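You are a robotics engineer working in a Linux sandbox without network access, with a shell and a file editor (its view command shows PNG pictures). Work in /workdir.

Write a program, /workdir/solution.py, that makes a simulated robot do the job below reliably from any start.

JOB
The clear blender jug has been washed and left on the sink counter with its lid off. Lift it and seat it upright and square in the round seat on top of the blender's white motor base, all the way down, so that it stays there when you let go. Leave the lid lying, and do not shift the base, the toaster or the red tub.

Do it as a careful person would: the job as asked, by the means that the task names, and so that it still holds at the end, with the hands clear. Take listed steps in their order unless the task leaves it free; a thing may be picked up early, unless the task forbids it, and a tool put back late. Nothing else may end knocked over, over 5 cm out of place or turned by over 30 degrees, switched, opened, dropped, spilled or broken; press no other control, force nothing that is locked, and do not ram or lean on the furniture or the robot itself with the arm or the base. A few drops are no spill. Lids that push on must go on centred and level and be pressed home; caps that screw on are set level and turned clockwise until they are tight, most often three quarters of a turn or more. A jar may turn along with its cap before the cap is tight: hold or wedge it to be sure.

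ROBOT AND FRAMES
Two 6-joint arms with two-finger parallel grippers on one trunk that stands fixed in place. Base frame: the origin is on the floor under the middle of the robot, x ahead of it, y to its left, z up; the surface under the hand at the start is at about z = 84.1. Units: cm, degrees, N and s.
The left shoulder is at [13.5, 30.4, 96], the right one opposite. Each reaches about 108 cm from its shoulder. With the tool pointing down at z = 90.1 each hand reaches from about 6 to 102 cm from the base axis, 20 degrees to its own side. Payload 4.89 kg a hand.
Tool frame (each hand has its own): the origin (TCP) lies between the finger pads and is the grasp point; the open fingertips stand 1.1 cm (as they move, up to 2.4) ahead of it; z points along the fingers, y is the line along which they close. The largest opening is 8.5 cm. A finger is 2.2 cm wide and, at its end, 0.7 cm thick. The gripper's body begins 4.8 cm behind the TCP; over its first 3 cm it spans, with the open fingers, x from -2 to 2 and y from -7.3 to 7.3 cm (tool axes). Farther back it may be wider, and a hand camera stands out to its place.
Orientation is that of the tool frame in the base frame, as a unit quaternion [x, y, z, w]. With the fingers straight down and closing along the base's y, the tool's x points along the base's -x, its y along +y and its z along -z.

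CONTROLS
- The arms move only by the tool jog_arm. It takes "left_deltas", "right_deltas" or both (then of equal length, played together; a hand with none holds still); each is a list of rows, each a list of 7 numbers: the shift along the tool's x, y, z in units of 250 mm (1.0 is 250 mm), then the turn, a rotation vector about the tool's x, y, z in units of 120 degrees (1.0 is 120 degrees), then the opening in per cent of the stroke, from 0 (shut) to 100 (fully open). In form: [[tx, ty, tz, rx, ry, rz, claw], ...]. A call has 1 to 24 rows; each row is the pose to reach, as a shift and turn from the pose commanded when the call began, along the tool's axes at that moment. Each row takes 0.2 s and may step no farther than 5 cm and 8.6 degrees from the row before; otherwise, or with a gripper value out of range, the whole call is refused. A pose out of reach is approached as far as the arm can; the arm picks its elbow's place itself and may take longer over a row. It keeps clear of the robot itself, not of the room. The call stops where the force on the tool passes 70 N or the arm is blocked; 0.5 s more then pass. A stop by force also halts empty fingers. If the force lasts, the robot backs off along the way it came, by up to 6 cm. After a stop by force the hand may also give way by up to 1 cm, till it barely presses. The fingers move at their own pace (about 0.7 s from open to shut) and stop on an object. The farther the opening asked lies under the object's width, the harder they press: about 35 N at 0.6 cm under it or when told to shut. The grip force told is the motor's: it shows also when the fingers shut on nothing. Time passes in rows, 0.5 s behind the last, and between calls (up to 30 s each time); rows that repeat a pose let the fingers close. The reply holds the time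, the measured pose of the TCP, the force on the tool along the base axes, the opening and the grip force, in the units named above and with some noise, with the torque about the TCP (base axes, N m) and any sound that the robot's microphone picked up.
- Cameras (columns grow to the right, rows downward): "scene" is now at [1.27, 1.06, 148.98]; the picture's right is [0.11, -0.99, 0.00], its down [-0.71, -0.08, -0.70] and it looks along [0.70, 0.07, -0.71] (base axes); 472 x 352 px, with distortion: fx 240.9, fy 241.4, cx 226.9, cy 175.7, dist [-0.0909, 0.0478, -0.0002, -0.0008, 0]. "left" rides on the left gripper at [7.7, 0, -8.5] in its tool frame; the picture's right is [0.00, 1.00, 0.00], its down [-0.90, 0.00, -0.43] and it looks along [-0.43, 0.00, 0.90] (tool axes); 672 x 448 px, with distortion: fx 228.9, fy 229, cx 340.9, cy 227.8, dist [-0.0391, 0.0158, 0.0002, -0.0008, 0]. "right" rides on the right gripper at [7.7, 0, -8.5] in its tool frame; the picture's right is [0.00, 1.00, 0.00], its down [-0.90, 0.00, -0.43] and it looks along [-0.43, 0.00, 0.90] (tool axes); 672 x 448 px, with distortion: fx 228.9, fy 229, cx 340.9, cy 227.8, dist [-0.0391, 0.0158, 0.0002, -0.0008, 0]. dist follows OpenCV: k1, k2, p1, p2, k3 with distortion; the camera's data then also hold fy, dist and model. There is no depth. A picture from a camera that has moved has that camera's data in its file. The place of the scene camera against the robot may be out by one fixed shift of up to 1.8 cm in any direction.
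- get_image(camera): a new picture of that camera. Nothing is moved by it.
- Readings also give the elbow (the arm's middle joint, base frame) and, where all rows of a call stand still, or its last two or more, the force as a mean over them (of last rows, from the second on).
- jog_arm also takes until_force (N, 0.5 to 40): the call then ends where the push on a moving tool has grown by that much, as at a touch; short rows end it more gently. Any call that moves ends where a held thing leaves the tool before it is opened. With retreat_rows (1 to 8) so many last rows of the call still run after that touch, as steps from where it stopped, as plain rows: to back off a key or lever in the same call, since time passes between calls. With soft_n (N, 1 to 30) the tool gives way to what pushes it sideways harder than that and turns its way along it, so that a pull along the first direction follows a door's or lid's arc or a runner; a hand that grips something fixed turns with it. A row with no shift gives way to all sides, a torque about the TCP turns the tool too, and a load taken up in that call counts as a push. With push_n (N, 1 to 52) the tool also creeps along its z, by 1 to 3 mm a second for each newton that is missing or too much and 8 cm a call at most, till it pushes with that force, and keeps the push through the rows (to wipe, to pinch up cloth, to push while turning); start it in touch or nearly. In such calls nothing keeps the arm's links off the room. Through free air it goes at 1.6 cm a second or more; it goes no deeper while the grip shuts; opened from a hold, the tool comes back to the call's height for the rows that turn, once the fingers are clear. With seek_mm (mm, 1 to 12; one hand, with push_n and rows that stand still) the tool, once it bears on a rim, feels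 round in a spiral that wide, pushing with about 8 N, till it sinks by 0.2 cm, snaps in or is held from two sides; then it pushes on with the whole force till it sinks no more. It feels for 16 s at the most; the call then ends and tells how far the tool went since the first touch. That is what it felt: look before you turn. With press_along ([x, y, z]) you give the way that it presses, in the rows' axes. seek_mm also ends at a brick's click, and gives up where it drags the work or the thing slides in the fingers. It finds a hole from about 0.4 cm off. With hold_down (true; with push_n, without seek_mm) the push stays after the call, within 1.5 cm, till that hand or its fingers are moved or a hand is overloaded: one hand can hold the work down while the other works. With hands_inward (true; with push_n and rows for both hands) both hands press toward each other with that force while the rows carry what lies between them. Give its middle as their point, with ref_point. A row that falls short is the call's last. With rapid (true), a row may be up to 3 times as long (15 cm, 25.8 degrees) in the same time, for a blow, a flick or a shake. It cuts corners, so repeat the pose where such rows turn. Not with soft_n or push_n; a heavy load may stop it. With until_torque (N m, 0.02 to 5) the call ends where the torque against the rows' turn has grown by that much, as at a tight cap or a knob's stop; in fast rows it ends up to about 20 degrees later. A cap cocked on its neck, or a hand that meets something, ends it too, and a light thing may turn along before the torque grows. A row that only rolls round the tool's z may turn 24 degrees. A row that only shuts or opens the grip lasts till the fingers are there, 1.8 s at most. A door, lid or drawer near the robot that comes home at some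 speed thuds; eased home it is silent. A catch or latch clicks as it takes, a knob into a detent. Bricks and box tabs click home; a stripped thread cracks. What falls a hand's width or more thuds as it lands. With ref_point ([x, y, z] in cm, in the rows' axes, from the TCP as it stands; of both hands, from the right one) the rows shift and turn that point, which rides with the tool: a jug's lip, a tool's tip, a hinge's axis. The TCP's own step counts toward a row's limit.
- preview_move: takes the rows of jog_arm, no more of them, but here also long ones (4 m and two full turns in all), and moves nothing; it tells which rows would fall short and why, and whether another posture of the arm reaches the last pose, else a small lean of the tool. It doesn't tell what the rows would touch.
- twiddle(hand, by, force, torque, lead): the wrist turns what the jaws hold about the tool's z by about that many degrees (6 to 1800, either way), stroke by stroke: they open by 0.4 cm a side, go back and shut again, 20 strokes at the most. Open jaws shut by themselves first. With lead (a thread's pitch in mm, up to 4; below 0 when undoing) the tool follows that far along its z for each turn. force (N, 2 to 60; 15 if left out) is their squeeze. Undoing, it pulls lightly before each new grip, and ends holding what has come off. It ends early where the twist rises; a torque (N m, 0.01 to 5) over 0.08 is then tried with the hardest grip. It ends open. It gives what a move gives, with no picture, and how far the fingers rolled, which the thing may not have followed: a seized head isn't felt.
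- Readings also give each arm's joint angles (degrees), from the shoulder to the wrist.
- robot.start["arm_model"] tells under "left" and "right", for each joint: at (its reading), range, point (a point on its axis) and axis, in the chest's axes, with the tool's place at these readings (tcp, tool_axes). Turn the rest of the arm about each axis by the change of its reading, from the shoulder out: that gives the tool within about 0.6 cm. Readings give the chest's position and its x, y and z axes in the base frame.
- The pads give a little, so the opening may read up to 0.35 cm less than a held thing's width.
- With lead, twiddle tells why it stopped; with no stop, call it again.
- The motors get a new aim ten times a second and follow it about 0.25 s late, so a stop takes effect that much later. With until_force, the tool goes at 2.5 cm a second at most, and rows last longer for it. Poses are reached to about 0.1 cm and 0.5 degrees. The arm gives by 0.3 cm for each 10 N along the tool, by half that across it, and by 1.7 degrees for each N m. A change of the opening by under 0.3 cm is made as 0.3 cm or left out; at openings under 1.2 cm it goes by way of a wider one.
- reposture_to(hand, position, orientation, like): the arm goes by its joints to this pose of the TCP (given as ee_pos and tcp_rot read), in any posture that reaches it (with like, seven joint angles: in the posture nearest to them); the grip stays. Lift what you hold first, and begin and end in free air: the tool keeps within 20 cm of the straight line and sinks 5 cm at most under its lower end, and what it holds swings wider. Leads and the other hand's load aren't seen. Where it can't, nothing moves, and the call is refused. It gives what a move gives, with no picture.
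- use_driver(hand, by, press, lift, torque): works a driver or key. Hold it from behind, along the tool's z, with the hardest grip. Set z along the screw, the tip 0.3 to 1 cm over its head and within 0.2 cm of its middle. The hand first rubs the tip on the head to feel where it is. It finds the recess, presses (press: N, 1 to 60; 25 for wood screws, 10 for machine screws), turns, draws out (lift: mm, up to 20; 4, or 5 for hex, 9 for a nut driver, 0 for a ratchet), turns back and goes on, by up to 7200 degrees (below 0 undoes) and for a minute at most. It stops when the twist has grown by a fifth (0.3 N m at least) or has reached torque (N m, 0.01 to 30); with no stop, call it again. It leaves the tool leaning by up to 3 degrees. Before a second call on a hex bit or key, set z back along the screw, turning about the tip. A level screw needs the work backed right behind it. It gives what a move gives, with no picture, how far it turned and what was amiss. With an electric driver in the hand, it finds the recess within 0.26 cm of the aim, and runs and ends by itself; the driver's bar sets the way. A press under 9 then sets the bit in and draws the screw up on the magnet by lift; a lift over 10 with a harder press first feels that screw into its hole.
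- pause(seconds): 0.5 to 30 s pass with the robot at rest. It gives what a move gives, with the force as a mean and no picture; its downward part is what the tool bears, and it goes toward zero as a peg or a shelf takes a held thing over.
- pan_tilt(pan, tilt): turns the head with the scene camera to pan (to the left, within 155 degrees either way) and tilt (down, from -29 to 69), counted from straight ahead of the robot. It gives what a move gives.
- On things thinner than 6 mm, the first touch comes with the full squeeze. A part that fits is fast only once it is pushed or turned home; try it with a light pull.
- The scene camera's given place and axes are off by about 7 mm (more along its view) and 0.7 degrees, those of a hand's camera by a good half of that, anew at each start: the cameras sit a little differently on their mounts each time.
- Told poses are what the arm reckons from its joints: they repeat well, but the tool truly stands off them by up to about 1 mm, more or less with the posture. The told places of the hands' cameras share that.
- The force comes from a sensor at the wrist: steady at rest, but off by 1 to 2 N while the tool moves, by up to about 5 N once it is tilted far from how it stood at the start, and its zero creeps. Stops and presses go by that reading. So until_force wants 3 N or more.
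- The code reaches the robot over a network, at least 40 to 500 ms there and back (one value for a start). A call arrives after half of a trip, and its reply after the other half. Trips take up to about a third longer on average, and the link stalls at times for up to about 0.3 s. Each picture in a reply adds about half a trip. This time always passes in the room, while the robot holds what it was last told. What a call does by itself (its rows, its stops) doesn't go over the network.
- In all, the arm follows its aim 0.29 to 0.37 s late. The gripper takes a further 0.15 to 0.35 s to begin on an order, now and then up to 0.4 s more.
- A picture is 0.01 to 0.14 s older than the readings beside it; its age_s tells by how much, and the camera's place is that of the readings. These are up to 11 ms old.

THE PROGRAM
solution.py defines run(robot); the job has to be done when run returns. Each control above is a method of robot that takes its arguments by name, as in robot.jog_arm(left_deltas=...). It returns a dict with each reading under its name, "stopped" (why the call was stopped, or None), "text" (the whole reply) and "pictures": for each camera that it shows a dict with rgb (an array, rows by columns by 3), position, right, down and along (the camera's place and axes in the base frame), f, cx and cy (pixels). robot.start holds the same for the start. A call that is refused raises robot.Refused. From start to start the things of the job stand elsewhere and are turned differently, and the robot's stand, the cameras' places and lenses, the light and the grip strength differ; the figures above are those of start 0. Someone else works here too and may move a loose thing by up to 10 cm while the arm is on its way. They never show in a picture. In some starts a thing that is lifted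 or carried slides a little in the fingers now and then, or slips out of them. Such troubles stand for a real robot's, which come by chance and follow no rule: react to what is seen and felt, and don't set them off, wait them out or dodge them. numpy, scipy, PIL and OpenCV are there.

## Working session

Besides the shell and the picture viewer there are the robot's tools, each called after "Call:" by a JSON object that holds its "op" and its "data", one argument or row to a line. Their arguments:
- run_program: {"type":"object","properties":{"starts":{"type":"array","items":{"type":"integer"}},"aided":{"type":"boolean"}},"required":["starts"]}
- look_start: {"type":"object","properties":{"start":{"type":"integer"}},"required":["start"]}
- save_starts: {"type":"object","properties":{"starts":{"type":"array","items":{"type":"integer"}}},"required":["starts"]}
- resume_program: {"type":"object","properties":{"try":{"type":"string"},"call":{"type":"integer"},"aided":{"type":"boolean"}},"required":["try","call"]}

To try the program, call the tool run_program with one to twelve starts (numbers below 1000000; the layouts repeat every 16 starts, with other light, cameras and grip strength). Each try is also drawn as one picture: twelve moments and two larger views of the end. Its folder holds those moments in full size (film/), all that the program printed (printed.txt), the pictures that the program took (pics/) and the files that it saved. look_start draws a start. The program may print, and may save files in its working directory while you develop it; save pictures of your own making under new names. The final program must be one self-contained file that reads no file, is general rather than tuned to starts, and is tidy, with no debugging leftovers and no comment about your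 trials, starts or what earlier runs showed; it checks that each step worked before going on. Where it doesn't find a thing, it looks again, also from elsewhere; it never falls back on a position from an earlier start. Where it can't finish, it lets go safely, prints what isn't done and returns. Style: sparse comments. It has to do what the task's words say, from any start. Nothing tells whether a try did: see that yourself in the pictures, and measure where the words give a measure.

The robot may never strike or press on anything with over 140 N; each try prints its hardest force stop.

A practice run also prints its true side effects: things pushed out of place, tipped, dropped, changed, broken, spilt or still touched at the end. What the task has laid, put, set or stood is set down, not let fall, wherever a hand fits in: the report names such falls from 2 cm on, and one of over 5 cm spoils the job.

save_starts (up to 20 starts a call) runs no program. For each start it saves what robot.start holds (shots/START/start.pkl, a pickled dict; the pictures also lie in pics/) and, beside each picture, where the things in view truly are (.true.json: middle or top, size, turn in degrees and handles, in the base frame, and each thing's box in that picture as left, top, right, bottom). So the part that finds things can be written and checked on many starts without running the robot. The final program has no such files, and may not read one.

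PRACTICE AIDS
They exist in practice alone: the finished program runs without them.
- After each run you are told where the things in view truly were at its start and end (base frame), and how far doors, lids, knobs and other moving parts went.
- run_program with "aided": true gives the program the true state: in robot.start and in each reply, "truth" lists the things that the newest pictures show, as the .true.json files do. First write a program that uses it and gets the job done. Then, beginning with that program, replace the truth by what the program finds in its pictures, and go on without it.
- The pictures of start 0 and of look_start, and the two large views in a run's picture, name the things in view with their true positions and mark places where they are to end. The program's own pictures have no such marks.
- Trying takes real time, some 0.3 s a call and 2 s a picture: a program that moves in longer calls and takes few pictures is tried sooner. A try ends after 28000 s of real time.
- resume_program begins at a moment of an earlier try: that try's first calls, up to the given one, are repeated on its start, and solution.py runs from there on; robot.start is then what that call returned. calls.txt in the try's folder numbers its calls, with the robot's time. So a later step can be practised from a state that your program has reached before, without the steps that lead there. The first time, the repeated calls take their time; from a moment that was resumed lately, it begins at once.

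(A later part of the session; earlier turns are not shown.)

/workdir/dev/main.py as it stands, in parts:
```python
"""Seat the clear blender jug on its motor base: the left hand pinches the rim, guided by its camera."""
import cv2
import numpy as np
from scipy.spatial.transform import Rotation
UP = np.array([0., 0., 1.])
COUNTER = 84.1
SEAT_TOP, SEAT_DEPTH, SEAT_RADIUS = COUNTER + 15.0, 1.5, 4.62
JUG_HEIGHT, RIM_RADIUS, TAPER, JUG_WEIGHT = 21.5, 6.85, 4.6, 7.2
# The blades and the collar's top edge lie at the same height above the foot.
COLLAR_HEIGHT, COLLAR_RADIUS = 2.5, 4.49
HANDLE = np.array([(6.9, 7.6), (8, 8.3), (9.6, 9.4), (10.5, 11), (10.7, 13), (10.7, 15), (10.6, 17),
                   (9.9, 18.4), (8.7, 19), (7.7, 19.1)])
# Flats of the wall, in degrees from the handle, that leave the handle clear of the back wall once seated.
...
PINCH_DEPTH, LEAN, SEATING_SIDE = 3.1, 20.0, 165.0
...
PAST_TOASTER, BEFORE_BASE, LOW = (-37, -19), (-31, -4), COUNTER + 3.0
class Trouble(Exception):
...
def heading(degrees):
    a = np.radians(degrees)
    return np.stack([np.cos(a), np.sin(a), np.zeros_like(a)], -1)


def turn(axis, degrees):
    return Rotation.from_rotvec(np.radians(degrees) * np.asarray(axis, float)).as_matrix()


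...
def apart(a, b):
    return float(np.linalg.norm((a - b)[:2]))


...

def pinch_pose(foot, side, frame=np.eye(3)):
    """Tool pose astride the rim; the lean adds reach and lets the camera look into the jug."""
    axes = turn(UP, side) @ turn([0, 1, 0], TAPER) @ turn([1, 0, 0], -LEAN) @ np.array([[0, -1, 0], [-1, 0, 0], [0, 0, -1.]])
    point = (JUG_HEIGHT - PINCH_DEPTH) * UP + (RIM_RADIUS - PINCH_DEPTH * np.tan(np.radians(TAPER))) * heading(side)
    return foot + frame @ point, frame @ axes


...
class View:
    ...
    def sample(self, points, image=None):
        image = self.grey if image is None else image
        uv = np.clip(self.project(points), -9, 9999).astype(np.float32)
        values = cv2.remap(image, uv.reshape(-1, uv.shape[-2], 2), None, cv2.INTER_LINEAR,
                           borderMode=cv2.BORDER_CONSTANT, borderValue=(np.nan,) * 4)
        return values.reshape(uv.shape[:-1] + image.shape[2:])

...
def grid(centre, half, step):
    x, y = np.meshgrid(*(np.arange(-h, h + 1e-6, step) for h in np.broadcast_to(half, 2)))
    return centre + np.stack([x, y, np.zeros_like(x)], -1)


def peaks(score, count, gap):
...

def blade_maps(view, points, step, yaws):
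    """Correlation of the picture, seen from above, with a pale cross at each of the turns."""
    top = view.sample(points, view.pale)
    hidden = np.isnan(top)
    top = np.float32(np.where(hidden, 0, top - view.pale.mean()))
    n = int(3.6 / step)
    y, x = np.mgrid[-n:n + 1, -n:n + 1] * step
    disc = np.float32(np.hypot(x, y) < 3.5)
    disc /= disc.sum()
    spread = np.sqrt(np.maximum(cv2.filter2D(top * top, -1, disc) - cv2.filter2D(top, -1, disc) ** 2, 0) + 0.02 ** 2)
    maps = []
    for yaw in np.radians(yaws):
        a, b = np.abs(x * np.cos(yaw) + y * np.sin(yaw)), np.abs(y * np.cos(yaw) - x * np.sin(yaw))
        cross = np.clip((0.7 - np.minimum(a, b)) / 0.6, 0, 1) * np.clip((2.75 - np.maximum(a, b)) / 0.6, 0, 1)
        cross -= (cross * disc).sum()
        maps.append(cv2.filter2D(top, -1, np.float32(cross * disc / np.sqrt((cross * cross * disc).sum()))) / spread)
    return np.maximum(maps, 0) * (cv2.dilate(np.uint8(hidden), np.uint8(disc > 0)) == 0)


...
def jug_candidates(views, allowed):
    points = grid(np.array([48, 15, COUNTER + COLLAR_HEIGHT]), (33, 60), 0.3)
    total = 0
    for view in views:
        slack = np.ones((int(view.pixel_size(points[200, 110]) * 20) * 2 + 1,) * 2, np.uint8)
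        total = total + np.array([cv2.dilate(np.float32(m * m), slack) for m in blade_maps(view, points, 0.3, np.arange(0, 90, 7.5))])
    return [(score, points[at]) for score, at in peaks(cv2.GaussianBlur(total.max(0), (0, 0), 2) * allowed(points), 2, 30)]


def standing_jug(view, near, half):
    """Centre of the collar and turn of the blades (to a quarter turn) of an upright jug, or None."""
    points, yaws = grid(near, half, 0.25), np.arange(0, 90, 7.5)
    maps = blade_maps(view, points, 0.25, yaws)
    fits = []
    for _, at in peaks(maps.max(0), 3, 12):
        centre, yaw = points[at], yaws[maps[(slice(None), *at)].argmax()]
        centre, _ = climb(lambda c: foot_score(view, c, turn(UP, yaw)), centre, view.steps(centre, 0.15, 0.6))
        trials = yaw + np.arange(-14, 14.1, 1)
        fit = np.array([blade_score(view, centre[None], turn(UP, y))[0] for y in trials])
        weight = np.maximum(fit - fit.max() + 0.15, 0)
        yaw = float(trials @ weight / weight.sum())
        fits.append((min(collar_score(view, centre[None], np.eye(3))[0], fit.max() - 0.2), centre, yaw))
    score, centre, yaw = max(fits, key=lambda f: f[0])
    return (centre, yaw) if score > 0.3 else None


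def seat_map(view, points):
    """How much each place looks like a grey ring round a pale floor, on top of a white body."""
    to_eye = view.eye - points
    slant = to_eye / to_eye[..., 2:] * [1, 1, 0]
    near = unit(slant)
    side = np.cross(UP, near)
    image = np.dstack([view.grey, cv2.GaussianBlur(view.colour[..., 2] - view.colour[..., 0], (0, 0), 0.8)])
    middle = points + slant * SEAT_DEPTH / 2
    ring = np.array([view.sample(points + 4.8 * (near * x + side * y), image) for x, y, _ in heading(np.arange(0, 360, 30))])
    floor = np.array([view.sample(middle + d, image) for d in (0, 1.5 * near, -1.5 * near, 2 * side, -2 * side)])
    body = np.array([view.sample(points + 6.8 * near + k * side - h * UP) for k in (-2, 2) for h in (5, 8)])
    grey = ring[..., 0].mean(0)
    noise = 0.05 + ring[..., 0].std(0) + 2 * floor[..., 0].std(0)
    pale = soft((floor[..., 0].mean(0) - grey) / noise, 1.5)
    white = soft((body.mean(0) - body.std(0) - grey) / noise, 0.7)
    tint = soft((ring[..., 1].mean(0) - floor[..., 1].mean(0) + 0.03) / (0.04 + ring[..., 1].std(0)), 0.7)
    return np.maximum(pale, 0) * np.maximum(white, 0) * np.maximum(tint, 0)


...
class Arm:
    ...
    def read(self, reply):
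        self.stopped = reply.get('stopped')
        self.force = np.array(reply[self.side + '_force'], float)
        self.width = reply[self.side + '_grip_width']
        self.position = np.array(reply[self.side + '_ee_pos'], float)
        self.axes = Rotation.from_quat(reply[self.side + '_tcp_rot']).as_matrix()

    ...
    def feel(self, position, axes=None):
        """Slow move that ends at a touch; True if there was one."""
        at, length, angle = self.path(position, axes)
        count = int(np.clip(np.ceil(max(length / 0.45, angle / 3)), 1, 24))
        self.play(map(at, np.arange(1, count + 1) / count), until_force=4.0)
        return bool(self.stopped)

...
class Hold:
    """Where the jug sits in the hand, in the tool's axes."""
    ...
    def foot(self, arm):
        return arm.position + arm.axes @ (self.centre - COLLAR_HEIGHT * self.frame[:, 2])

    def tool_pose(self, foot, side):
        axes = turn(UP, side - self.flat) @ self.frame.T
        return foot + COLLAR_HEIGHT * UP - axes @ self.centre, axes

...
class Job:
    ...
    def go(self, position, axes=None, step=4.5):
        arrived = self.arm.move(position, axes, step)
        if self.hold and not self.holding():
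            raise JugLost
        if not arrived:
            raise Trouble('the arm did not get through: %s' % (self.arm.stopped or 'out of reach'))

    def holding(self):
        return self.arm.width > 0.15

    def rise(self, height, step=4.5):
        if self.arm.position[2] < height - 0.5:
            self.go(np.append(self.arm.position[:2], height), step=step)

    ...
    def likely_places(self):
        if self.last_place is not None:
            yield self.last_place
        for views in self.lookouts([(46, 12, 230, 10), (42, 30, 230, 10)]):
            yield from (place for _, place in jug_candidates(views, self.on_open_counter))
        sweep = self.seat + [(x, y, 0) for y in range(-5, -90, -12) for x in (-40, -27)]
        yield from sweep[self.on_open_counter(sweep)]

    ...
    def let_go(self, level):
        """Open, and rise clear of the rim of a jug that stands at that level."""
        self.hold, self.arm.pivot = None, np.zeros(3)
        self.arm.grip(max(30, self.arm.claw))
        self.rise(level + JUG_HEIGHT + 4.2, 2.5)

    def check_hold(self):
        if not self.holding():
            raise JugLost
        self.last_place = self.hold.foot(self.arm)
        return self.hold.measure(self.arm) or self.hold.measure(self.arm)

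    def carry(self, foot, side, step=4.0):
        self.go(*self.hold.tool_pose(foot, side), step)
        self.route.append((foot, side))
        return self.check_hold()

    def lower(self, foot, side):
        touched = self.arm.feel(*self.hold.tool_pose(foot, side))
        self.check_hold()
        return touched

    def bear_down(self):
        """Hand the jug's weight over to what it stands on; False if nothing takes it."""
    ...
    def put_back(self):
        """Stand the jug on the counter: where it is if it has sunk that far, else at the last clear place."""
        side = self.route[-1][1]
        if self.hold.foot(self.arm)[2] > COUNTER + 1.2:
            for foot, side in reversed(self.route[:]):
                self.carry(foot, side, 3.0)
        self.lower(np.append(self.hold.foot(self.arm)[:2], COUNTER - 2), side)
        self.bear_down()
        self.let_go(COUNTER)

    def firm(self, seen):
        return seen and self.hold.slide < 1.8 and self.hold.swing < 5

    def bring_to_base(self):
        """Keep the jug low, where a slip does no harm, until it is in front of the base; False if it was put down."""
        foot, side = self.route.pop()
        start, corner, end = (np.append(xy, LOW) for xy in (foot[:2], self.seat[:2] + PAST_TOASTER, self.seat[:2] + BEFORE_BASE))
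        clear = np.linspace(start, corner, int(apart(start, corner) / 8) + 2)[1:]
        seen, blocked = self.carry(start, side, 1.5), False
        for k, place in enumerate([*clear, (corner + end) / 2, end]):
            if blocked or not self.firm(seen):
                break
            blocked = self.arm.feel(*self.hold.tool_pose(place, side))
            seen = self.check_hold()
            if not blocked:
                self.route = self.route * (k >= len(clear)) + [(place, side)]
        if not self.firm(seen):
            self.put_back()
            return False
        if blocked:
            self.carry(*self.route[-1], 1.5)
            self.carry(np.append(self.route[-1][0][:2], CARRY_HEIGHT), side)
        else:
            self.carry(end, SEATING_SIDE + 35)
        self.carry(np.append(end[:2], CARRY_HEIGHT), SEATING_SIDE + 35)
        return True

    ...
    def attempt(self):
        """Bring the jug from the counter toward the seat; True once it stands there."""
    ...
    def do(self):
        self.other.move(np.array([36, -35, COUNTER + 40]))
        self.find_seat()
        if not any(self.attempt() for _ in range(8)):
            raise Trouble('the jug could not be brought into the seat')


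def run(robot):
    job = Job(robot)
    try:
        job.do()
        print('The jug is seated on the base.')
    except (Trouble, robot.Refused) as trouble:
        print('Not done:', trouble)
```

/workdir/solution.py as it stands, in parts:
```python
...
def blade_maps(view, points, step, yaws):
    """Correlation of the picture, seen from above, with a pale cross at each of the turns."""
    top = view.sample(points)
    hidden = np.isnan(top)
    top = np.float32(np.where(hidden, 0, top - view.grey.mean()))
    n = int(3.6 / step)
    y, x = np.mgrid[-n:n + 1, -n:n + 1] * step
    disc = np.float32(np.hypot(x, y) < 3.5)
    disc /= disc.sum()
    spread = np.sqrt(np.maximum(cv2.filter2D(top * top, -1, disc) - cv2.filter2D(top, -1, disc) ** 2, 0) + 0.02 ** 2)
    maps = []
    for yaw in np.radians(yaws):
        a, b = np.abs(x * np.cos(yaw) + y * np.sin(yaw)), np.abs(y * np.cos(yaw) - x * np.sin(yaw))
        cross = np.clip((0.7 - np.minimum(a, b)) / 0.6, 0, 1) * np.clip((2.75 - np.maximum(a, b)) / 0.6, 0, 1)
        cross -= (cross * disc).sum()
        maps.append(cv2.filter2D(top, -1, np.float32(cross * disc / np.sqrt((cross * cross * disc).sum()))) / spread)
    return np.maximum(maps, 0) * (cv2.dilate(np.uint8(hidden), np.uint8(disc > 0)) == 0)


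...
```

```bash
cd /workdir && cat dev/wrap.py && cat dev/summ.py && cat dev/sheet.py && ls; ls dev
```

```text
# ================= DEV ONLY
import pickle, time, traceback
np.set_printoptions(precision=2, suppress=True, linewidth=200)
LOG = open('log.txt', 'w')
def log(*a):
    print(*a, file=LOG); LOG.flush()
class Proxy:
    def __init__(s, r):
        s.r = r; s.start = r.start; s.Refused = r.Refused; s.shots = []; s.T = {}; s.last = dict(r.start); s.n = 0; s.tag = []
        s.note(r.start)
    def note(s, rep):
        for t in rep.get('truth') or []: s.T[t['name']] = t
    def __getattr__(s, k):
        f = getattr(s.r, k)
        def call(**kw):
            rep = f(**kw); s.n += 1; s.note(rep)
            if 'left_ee_pos' in rep:
                s.last = rep
                log('  #%d %s t=%.1f' % (s.n, k, rep['time_s']), np.array(rep['left_ee_pos']), 'F', np.array(rep['left_force']), 'w', rep['left_grip_width'], 'q', np.round(rep['left_joint angles']).astype(int), rep['stopped'] or '', [l for l in rep['text'].split('\n') if 'sound' in l.lower() or 'heard' in l.lower()] or '')
            for c, p in (rep.get('pictures') or {}).items():
                s.shots.append(('/'.join(s.tag), c, p, dict(s.T), {a: b for a, b in s.last.items() if a.startswith('left')}))
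                log('  #%d picture %d %s' % (s.n, len(s.shots) - 1, c), jug_truth())
            return rep
        return call
def jug_truth():
    j = P.T.get('blender jug')
    if not j: return ''
    c = np.array(j['centre']) - 2.15 * heading(float(j['yaw']))
    return 'jug %s yaw %s tilt %s' % (c - 10.75 * UP, j['yaw'], j['tilt'])
def brief(x):
    if isinstance(x, (list, tuple)): return '[' + ', '.join(brief(y) for y in x) + ']'
    if isinstance(x, float): return '%.2f' % x
    if isinstance(x, np.ndarray) and x.ndim > 1: return 'M'
    if isinstance(x, (np.ndarray, int, bool, str, np.floating, np.bool_)) or x is None: return str(x)
    return '.'
def trace(owner, name, extra=None):
    f = owner[name] if isinstance(owner, dict) else getattr(owner, name)
    def g(*a, **k):
        P.tag.append(name); t = time.process_time()
        try:
            r = f(*a, **k)
        except Exception as e:
            log(name, 'raised', repr(e)); raise
        finally:
            P.tag.pop()
        log(name, brief(a), '->', brief(r), extra(*a) if extra else '', 'cpu %.1f' % (time.process_time() - t))
        return r
    if isinstance(owner, dict): owner[name] = g
    else: setattr(owner, name, g)
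for n_ in ['jug_candidates', 'seat_candidates', 'standing_jug', 'seat_from_above']:
    if n_ in globals(): trace(globals(), n_)
for n_, f_ in list(vars(Job).items()):
    if callable(f_) and n_ not in ('__init__', 'go', 'holding', 'rise', 'free_side', 'lookouts', 'look_down_at', 'check_hold', 'carry', 'do', 'firm', 'look_from', 'likely_places', 'on_open_counter'):
        trace(Job, n_, (lambda j, *a: 'seat %s true %s cam %s' % (j.seat, P.T.get('blender seat', {}).get('top'), j.arm.camera_offset)) if n_ == 'place_seat' else None)
trace(Hold, 'measure', lambda h, arm, *a: 'slide %.2f swing %.1f foot %s' % (h.slide, h.swing, h.foot(arm)))
_run = run
def run(robot):
    global P
    P = Proxy(robot)
    try:
        _run(P)
    except Exception:
        log(traceback.format_exc()); print(traceback.format_exc())
    finally:
        pickle.dump(P.shots, open('shots.pkl', 'wb'))
import sys,re,glob
for pat in sys.argv[1:]:
  for r in sorted(glob.glob(f'/workdir/runs/{pat}_start*'),key=lambda x:int(x.split('start')[1])):
    L=open(r+'/log.txt').read().split('\n'); out=[]
    for l in L:
        m=re.match(r'measure .* -> (\w+) slide (\S+) swing (\S+) foot \[\s*(\S+)\s+(\S+)\s+([\d.]+)',l)
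        if m: out.append(('' if m[1]=='True' else 'BAD')+f'{float(m[2]):.1f}/{float(m[3]):.0f}@{float(m[6])-84.1:.0f}')
        if 'left the tool' in l: out.append('LOST(%s)'%re.search(r'row (\d+)',l)[1])
        if l.startswith('pinch'): out.append('P+' if 'True' in l else 'P-')
        if l.startswith('circle_jug'): out.append('C-' if '-> None' in l else 'C')
        if l.startswith('put_back'): out.append('SETDOWN')
        if l.startswith('seated'): out.append('OK' if 'True' in l else 'NOTSEATED')
        if 'raised Trouble' in l: out.append(l[:80])
        if 'Traceback' in l: out.append('CRASH')
    j=[l for l in L if ' jug [' in l]
    print(r.split('/')[-1],' '.join(out),'|',j[-1].split('jug ')[-1] if j else '')
import pickle,sys,cv2,numpy as np
r=sys.argv[1]; S=pickle.load(open(f'runs/{r}/shots.pkl','rb')); idx=list(map(int,sys.argv[2:]))
ims=[]
for i in idx:
    im=cv2.resize(S[i][2]['rgb'][...,::-1],(672,448)).copy(); cv2.putText(im,f'{i} {S[i][0]}',(5,18),0,0.5,(0,0,255),1); ims.append(im)
while len(ims)%2: ims.append(ims[0]*0)
cv2.imwrite('dev/m.png',np.vstack([np.hstack(ims[i:i+2]) for i in range(0,len(ims),2)]))
dev
pics
runs
shots
solution.py
start0
aided1.py
data.py
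geo.py
kin.py
lay.py
lib0.py
lib1.py
m.png
m2.png
m_left.png
m_right.png
main.py
main_v1.py
main_v2.py
main_v3.py
mont.py
sheet.py
summ.py
t1.py
t10.py
t11.py
t12.py
t13.py
t2.py
t3.py
t4.py
t5.py
t6.py
t7.py
t8.py
t9.py
vis.py
wrap.py
```

```bash
cd /workdir && cp dev/main.py dev/main_v4.py && python - <<'EOF'
import re
p='dev/main.py'
s=open(p).read()
def rep(a,b,n=1):
    global s
    assert s.count(a)==n,(a,s.count(a))
    s=s.replace(a,b)
rep("""    top = view.sample(points, view.pale)
    hidden = np.isnan(top)
    top = np.float32(np.where(hidden, 0, top - view.pale.mean()))""","""    top = view.sample(points)
    hidden = np.isnan(top)
    top = np.float32(np.where(hidden, 0, top - view.grey.mean()))""")
rep("JUG_HEIGHT, RIM_RADIUS, TAPER, JUG_WEIGHT = 21.5, 6.85, 4.6, 7.2","JUG_HEIGHT, RIM_RADIUS, TAPER = 21.5, 6.85, 4.6")
rep("""    axes = turn(UP, side) @ turn([0, 1, 0], TAPER) @ turn([1, 0, 0], -LEAN) @ np.array([[0, -1, 0], [-1, 0, 0], [0, 0, -1.]])
    point = (JUG_HEIGHT - PINCH_DEPTH) * UP + (RIM_RADIUS - PINCH_DEPTH * np.tan(np.radians(TAPER))) * heading(side)
    return foot + frame @ point, frame @ axes
""","""    astride = np.array([[0, -1, 0], [-1, 0, 0], [0, 0, -1.]])
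    axes = turn(UP, side) @ turn([0, 1, 0], TAPER) @ turn([1, 0, 0], -LEAN) @ astride
    radius = RIM_RADIUS - PINCH_DEPTH * np.tan(np.radians(TAPER))
    return foot + (JUG_HEIGHT - PINCH_DEPTH) * UP + radius * heading(side), axes
""")
rep("def pinch_pose(foot, side, frame=np.eye(3)):","def pinch_pose(foot, side):")
rep("""        total = total + np.array([cv2.dilate(np.float32(m * m), slack) for m in blade_maps(view, points, 0.3, np.arange(0, 90, 7.5))])
    return [(score, points[at]) for score, at in peaks(cv2.GaussianBlur(total.max(0), (0, 0), 2) * allowed(points), 2, 30)]
""","""        total = total + np.array([cv2.dilate(np.float32(m * m), slack) for m in blade_maps(view, points, 0.3)])
    likeness = cv2.GaussianBlur(total.max(0), (0, 0), 2) * allowed(points)
    return [points[at] for _, at in peaks(likeness, 2, 30)]
""")
rep("def blade_maps(view, points, step, yaws):","def blade_maps(view, points, step):")
rep("    for yaw in np.radians(yaws):","    for yaw in np.radians(BLADE_TURNS):")
rep("""    points, yaws = grid(near, half, 0.25), np.arange(0, 90, 7.5)
    maps = blade_maps(view, points, 0.25, yaws)
""","""    points = grid(near, half, 0.25)
    maps = blade_maps(view, points, 0.25)
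""")
rep("points[at], yaws[maps[(slice(None), *at)].argmax()]","points[at], BLADE_TURNS[maps[(slice(None), *at)].argmax()]")
rep("COLLAR_HEIGHT, COLLAR_RADIUS = 2.5, 4.49\n","COLLAR_HEIGHT, COLLAR_RADIUS = 2.5, 4.49\nBLADE_TURNS = np.arange(0, 90, 7.5)\n")
rep("yield from (place for _, place in jug_candidates(views, self.on_open_counter))","yield from jug_candidates(views, self.on_open_counter)")
rep("""    spread = np.sqrt(np.maximum(cv2.filter2D(top * top, -1, disc) - cv2.filter2D(top, -1, disc) ** 2, 0) + 0.02 ** 2)
""","""    variance = cv2.filter2D(top * top, -1, disc) - cv2.filter2D(top, -1, disc) ** 2
    spread = np.sqrt(np.maximum(variance, 0) + 0.02 ** 2)
""")
rep("""    ring = np.array([view.sample(points + 4.8 * (near * x + side * y), image) for x, y, _ in heading(np.arange(0, 360, 30))])
""","""    ring = np.array([view.sample(points + near * x + side * y, image) for x, y, _ in 4.8 * heading(np.arange(0, 360, 30))])
""")
rep("""        start, corner, end = (np.append(xy, LOW) for xy in (foot[:2], self.seat[:2] + PAST_TOASTER, self.seat[:2] + BEFORE_BASE))
        clear = np.linspace(start, corner, int(apart(start, corner) / 8) + 2)[1:]
        seen, blocked = self.carry(start, side, 1.5), False
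        for k, place in enumerate([*clear, (corner + end) / 2, end]):
            if blocked or not self.firm(seen):
                break
            blocked = self.arm.feel(*self.hold.tool_pose(place, side))
            seen = self.check_hold()
            if not blocked:
                self.route = self.route * (k >= len(clear)) + [(place, side)]
""","""        start = np.append(foot[:2], LOW)
        corner, end = (np.append(self.seat[:2] + shift, LOW) for shift in (PAST_TOASTER, BEFORE_BASE))
        stages = [(place, True) for place in np.linspace(start, corner, int(apart(start, corner) / 8) + 2)[1:]]
        stages += [((corner + end) / 2, False), (end, False)]
        seen, blocked = self.carry(start, side, 1.5), False
        for place, bare_counter in stages:
            if blocked or not self.firm(seen):
                break
            blocked = self.arm.feel(*self.hold.tool_pose(place, side))
            seen = self.check_hold()
            if not blocked:
                self.route = ([] if bare_counter else self.route) + [(place, side)]
""")
rep("""        self.lower(np.append(self.hold.foot(self.arm)[:2], COUNTER - 2), side)
        self.bear_down()
        self.let_go(COUNTER)
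""","""        self.set_down(side)

    def set_down(self, side):
        while self.hold.foot(self.arm)[2] > COUNTER - 1:
            before = self.hold.foot(self.arm)
            touched = self.lower(before - 10 * UP, side)
            if touched or self.hold.foot(self.arm)[2] > before[2] - 5:
                break
        self.bear_down()
        self.let_go(self.hold.foot(self.arm)[2])
""") if False else None
rep("""        if not any(self.attempt() for _ in range(8)):
            raise Trouble('the jug could not be brought into the seat')
""","""        if not any(self.attempt() for _ in range(8)):
            raise Trouble('the jug could not be brought into the seat')

    def give_up(self):
        """Stand a held jug back on the counter or, failing that, on what is under it; then lift the hand."""
        for step in (self.put_back, self.sink):
            with suppress(Trouble, JugLost, self.robot.Refused):
                if self.hold and self.holding():
                    step()
        with suppress(Trouble, self.robot.Refused):
            self.let_go(max(COUNTER, self.arm.position[2] - JUG_HEIGHT + PINCH_DEPTH))

    def sink(self):
        for _ in range(3):
            if self.arm.feel(self.arm.position - 10 * UP):
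                break
        self.bear_down()
""")
rep("""        print('Not done:', trouble)
""","""        job.give_up()
        print('Not done: the jug is not seated on the base, as %s.' % trouble)
""")
rep("import cv2\n","from contextlib import suppress\n\nimport cv2\n")
open(p,'w').write(s)
EOF
awk 'length>120{print FILENAME": "FNR": "length}' dev/main.py; python -c "import ast;ast.parse(open('/workdir/dev/main.py').read())"; grep -n "frame=" dev/main.py; cat runs/011_start9/calls.txt | head -5; ls runs | tail -3
```

```text
dev/main.py: 57: 125
dev/main.py: 178: 134
dev/main.py: 179: 123
dev/main.py: 207: 125
dev/main.py: 555: 129
55:def pinch_pose(foot, side, frame=np.eye(3)):
1 3.6 s jog_arm
2 6.9 s jog_arm
3 7.2 s get_image
4 7.6 s get_image
5 10.3 s jog_arm
011_start3
011_start8
011_start9  File "<stdin>", line 85
    ""","""        if not any(self.attempt() for _ in range(8)):
        ^^^^^^^^^^^^^^^^^^^^^^^^^^^^^^^^^^^^^^^^^^^^^^^^^^^^^^^^
SyntaxError: invalid syntax. Perhaps you forgot a comma?
```

```bash
cd /workdir && cat > dev/patch.py <<'EOF'
p='dev/main.py'
s=open(p).read()
def rep(a,b,n=1):
    global s
    assert s.count(a)==n,(a,s.count(a))
    s=s.replace(a,b)
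rep('''    top = view.sample(points, view.pale)
    hidden = np.isnan(top)
    top = np.float32(np.where(hidden, 0, top - view.pale.mean()))''','''    top = view.sample(points)
    hidden = np.isnan(top)
    top = np.float32(np.where(hidden, 0, top - view.grey.mean()))''')
rep("JUG_HEIGHT, RIM_RADIUS, TAPER, JUG_WEIGHT = 21.5, 6.85, 4.6, 7.2","JUG_HEIGHT, RIM_RADIUS, TAPER = 21.5, 6.85, 4.6")
rep('''    axes = turn(UP, side) @ turn([0, 1, 0], TAPER) @ turn([1, 0, 0], -LEAN) @ np.array([[0, -1, 0], [-1, 0, 0], [0, 0, -1.]])
    point = (JUG_HEIGHT - PINCH_DEPTH) * UP + (RIM_RADIUS - PINCH_DEPTH * np.tan(np.radians(TAPER))) * heading(side)
    return foot + frame @ point, frame @ axes
''','''    astride = np.array([[0, -1, 0], [-1, 0, 0], [0, 0, -1.]])
    axes = turn(UP, side) @ turn([0, 1, 0], TAPER) @ turn([1, 0, 0], -LEAN) @ astride
    radius = RIM_RADIUS - PINCH_DEPTH * np.tan(np.radians(TAPER))
    return foot + (JUG_HEIGHT - PINCH_DEPTH) * UP + radius * heading(side), axes
''')
rep("def pinch_pose(foot, side, frame=np.eye(3)):","def pinch_pose(foot, side):")
rep('''        total = total + np.array([cv2.dilate(np.float32(m * m), slack) for m in blade_maps(view, points, 0.3, np.arange(0, 90, 7.5))])
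    return [(score, points[at]) for score, at in peaks(cv2.GaussianBlur(total.max(0), (0, 0), 2) * allowed(points), 2, 30)]
''','''        total = total + np.array([cv2.dilate(np.float32(m * m), slack) for m in blade_maps(view, points, 0.3)])
    likeness = cv2.GaussianBlur(total.max(0), (0, 0), 2) * allowed(points)
    return [points[at] for _, at in peaks(likeness, 2, 30)]
''')
rep("def blade_maps(view, points, step, yaws):","def blade_maps(view, points, step):")
rep("    for yaw in np.radians(yaws):","    for yaw in np.radians(BLADE_TURNS):")
rep('''    points, yaws = grid(near, half, 0.25), np.arange(0, 90, 7.5)
    maps = blade_maps(view, points, 0.25, yaws)
''','''    points = grid(near, half, 0.25)
    maps = blade_maps(view, points, 0.25)
''')
rep("points[at], yaws[maps[(slice(None), *at)].argmax()]","points[at], BLADE_TURNS[maps[(slice(None), *at)].argmax()]")
rep("COLLAR_HEIGHT, COLLAR_RADIUS = 2.5, 4.49\n","COLLAR_HEIGHT, COLLAR_RADIUS = 2.5, 4.49\nBLADE_TURNS = np.arange(0, 90, 7.5)\n")
rep("yield from (place for _, place in jug_candidates(views, self.on_open_counter))","yield from jug_candidates(views, self.on_open_counter)")
rep('''    spread = np.sqrt(np.maximum(cv2.filter2D(top * top, -1, disc) - cv2.filter2D(top, -1, disc) ** 2, 0) + 0.02 ** 2)
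''','''    variance = cv2.filter2D(top * top, -1, disc) - cv2.filter2D(top, -1, disc) ** 2
    spread = np.sqrt(np.maximum(variance, 0) + 0.02 ** 2)
''')
rep('''    ring = np.array([view.sample(points + 4.8 * (near * x + side * y), image) for x, y, _ in heading(np.arange(0, 360, 30))])
''','''    ring = np.array([view.sample(points + near * x + side * y, image) for x, y, _ in 4.8 * heading(np.arange(12) * 30)])
''')
rep('''        start, corner, end = (np.append(xy, LOW) for xy in (foot[:2], self.seat[:2] + PAST_TOASTER, self.seat[:2] + BEFORE_BASE))
        clear = np.linspace(start, corner, int(apart(start, corner) / 8) + 2)[1:]
        seen, blocked = self.carry(start, side, 1.5), False
        for k, place in enumerate([*clear, (corner + end) / 2, end]):
            if blocked or not self.firm(seen):
                break
            blocked = self.arm.feel(*self.hold.tool_pose(place, side))
            seen = self.check_hold()
            if not blocked:
                self.route = self.route * (k >= len(clear)) + [(place, side)]
''','''        start = np.append(foot[:2], LOW)
        corner, end = (np.append(self.seat[:2] + shift, LOW) for shift in (PAST_TOASTER, BEFORE_BASE))
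        stages = [(place, True) for place in np.linspace(start, corner, int(apart(start, corner) / 8) + 2)[1:]]
        stages += [((corner + end) / 2, False), (end, False)]
        seen, blocked = self.carry(start, side, 1.5), False
        for place, bare_counter in stages:
            if blocked or not self.firm(seen):
                break
            blocked = self.arm.feel(*self.hold.tool_pose(place, side))
            seen = self.check_hold()
            if not blocked:
                self.route = ([] if bare_counter else self.route) + [(place, side)]
''')
rep('''            raise Trouble('the jug could not be brought into the seat')
''','''            raise Trouble('every attempt to bring it there failed')

    def sink(self):
        for _ in range(3):
            if self.arm.feel(self.arm.position - 10 * UP):
                break
        self.bear_down()

    def give_up(self):
        """Stand a held jug back on the counter or, failing that, on what is under it; then lift the hand."""
        for step in (self.put_back, self.sink):
            with suppress(Trouble, JugLost, self.robot.Refused):
                if self.hold and self.holding():
                    step()
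        with suppress(Trouble, self.robot.Refused):
            if self.hold:
                self.let_go(self.hold.foot(self.arm)[2])
            self.rise(COUNTER + 33)
''')
rep('''        print('Not done:', trouble)
''','''        job.give_up()
        print('Not done: the jug is not seated on the base (%s).' % trouble)
''')
rep("import cv2\n","from contextlib import suppress\n\nimport cv2\n")
open(p,'w').write(s)
EOF
python dev/patch.py; awk 'length>120{print FILENAME": "FNR": "length}' dev/main.py; python -c "import ast;ast.parse(open('/workdir/dev/main.py').read())"; sed -n 495,600p dev/main.py
```

```text
        found = self.still_there(foot, yaw)
        if found is None:
            return False
        foot, yaw = found
        point, axes = pinch_pose(foot, yaw + flat)
        self.go(point + 7 * UP, axes)
        touched = arm.feel(point, axes)
        found = None if touched else self.still_there(foot, yaw)
        if found and apart(found[0], foot) < 0.5:
            arm.rest()
            self.empty_force = arm.force[2]
            arm.grip(0)
            if 0.15 < arm.width < 0.6:
                self.hold, self.route = Hold(flat), [(foot, yaw + flat)]
                arm.pivot = self.hold.centre
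                return True
        self.let_go(foot[2])
        return False

    def let_go(self, level):
        """Open, and rise clear of the rim of a jug that stands at that level."""
        self.hold, self.arm.pivot = None, np.zeros(3)
        self.arm.grip(max(30, self.arm.claw))
        self.rise(level + JUG_HEIGHT + 4.2, 2.5)

    def check_hold(self):
        if not self.holding():
            raise JugLost
        self.last_place = self.hold.foot(self.arm)
        return self.hold.measure(self.arm) or self.hold.measure(self.arm)

    def carry(self, foot, side, step=4.0):
        self.go(*self.hold.tool_pose(foot, side), step)
        self.route.append((foot, side))
        return self.check_hold()

    def lower(self, foot, side):
        touched = self.arm.feel(*self.hold.tool_pose(foot, side))
        self.check_hold()
        return touched

    def bear_down(self):
        """Hand the jug's weight over to what it stands on; False if nothing takes it."""
        for _ in range(6):
            self.arm.rest()
            if self.arm.force[2] - self.empty_force > -1.5:
                return True
            self.go(self.arm.position - 0.2 * UP)
        return False

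    def put_back(self):
        """Stand the jug on the counter: where it is if it has sunk that far, else at the last clear place."""
        side = self.route[-1][1]
        if self.hold.foot(self.arm)[2] > COUNTER + 1.2:
            for foot, side in reversed(self.route[:]):
                self.carry(foot, side, 3.0)
        self.lower(np.append(self.hold.foot(self.arm)[:2], COUNTER - 2), side)
        self.bear_down()
        self.let_go(COUNTER)

    def firm(self, seen):
        return seen and self.hold.slide < 1.8 and self.hold.swing < 5

    def bring_to_base(self):
        """Keep the jug low, where a slip does no harm, until it is in front of the base; False if it was put down."""
        foot, side = self.route.pop()
        start = np.append(foot[:2], LOW)
        corner, end = (np.append(self.seat[:2] + shift, LOW) for shift in (PAST_TOASTER, BEFORE_BASE))
        stages = [(place, True) for place in np.linspace(start, corner, int(apart(start, corner) / 8) + 2)[1:]]
        stages += [((corner + end) / 2, False), (end, False)]
        seen, blocked = self.carry(start, side, 1.5), False
        for place, bare_counter in stages:
            if blocked or not self.firm(seen):
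                break
            blocked = self.arm.feel(*self.hold.tool_pose(place, side))
            seen = self.check_hold()
            if not blocked:
                self.route = ([] if bare_counter else self.route) + [(place, side)]
        if not self.firm(seen):
            self.put_back()
            return False
        if blocked:
            self.carry(*self.route[-1], 1.5)
            self.carry(np.append(self.route[-1][0][:2], CARRY_HEIGHT), side)
        else:
            self.carry(end, SEATING_SIDE + 35)
        self.carry(np.append(end[:2], CARRY_HEIGHT), SEATING_SIDE + 35)
        return True

    def insert(self):
        hold, seat = self.hold, self.seat
        floor = seat - SEAT_DEPTH * UP
        self.carry(seat + (3.8 - 0.4 * hold.slide) * UP, SEATING_SIDE)
        self.lower(seat + 0.8 * UP, SEATING_SIDE)
        nudges = [np.zeros(3)] + [r * heading(a + 100 * r) for r in (0.25, 0.5) for a in np.arange(0, 360, 15 / r)]
        for nudge in nudges:
            self.go(*hold.tool_pose(seat + nudge + 0.6 * UP, SEATING_SIDE))
            self.lower(floor + nudge - 0.8 * UP, SEATING_SIDE)
            if hold.foot(self.arm)[2] < floor[2] + 0.6:
                if not self.bear_down():
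                    break
                self.let_go(floor[2])
                return True
        self.put_back()
        return False
```

```bash
cd /workdir && cat > dev/patch.py <<'EOF'
p='dev/main.py'
s=open(p).read()
def rep(a,b,n=1):
    global s
    assert s.count(a)==n,(a,s.count(a))
    s=s.replace(a,b)
rep("self.hold, self.route = Hold(flat), [(foot, yaw + flat)]","self.hold, self.route = Hold(flat), [(np.append(foot[:2], LOW), yaw + flat)]")
rep('''        foot, side = self.route.pop()
        start = np.append(foot[:2], LOW)
''','''        start, side = self.route[0]
''')
rep('''        self.go(*self.hold.tool_pose(foot, side), step)
        self.route.append((foot, side))
''','''        self.go(*self.hold.tool_pose(foot, side), step)
        if foot is not self.route[-1][0]:
            self.route.append((foot, side))
''') if 0 else None
open(p,'w').write(s)
EOF
python dev/patch.py; sed -i "s/'likely_places', 'on_open_counter')/'likely_places', 'on_open_counter')/" dev/wrap.py; cat dev/main.py dev/wrap.py > solution.py; python -c "import ast;ast.parse(open('/workdir/solution.py').read())"
```

```text
(no output)
```

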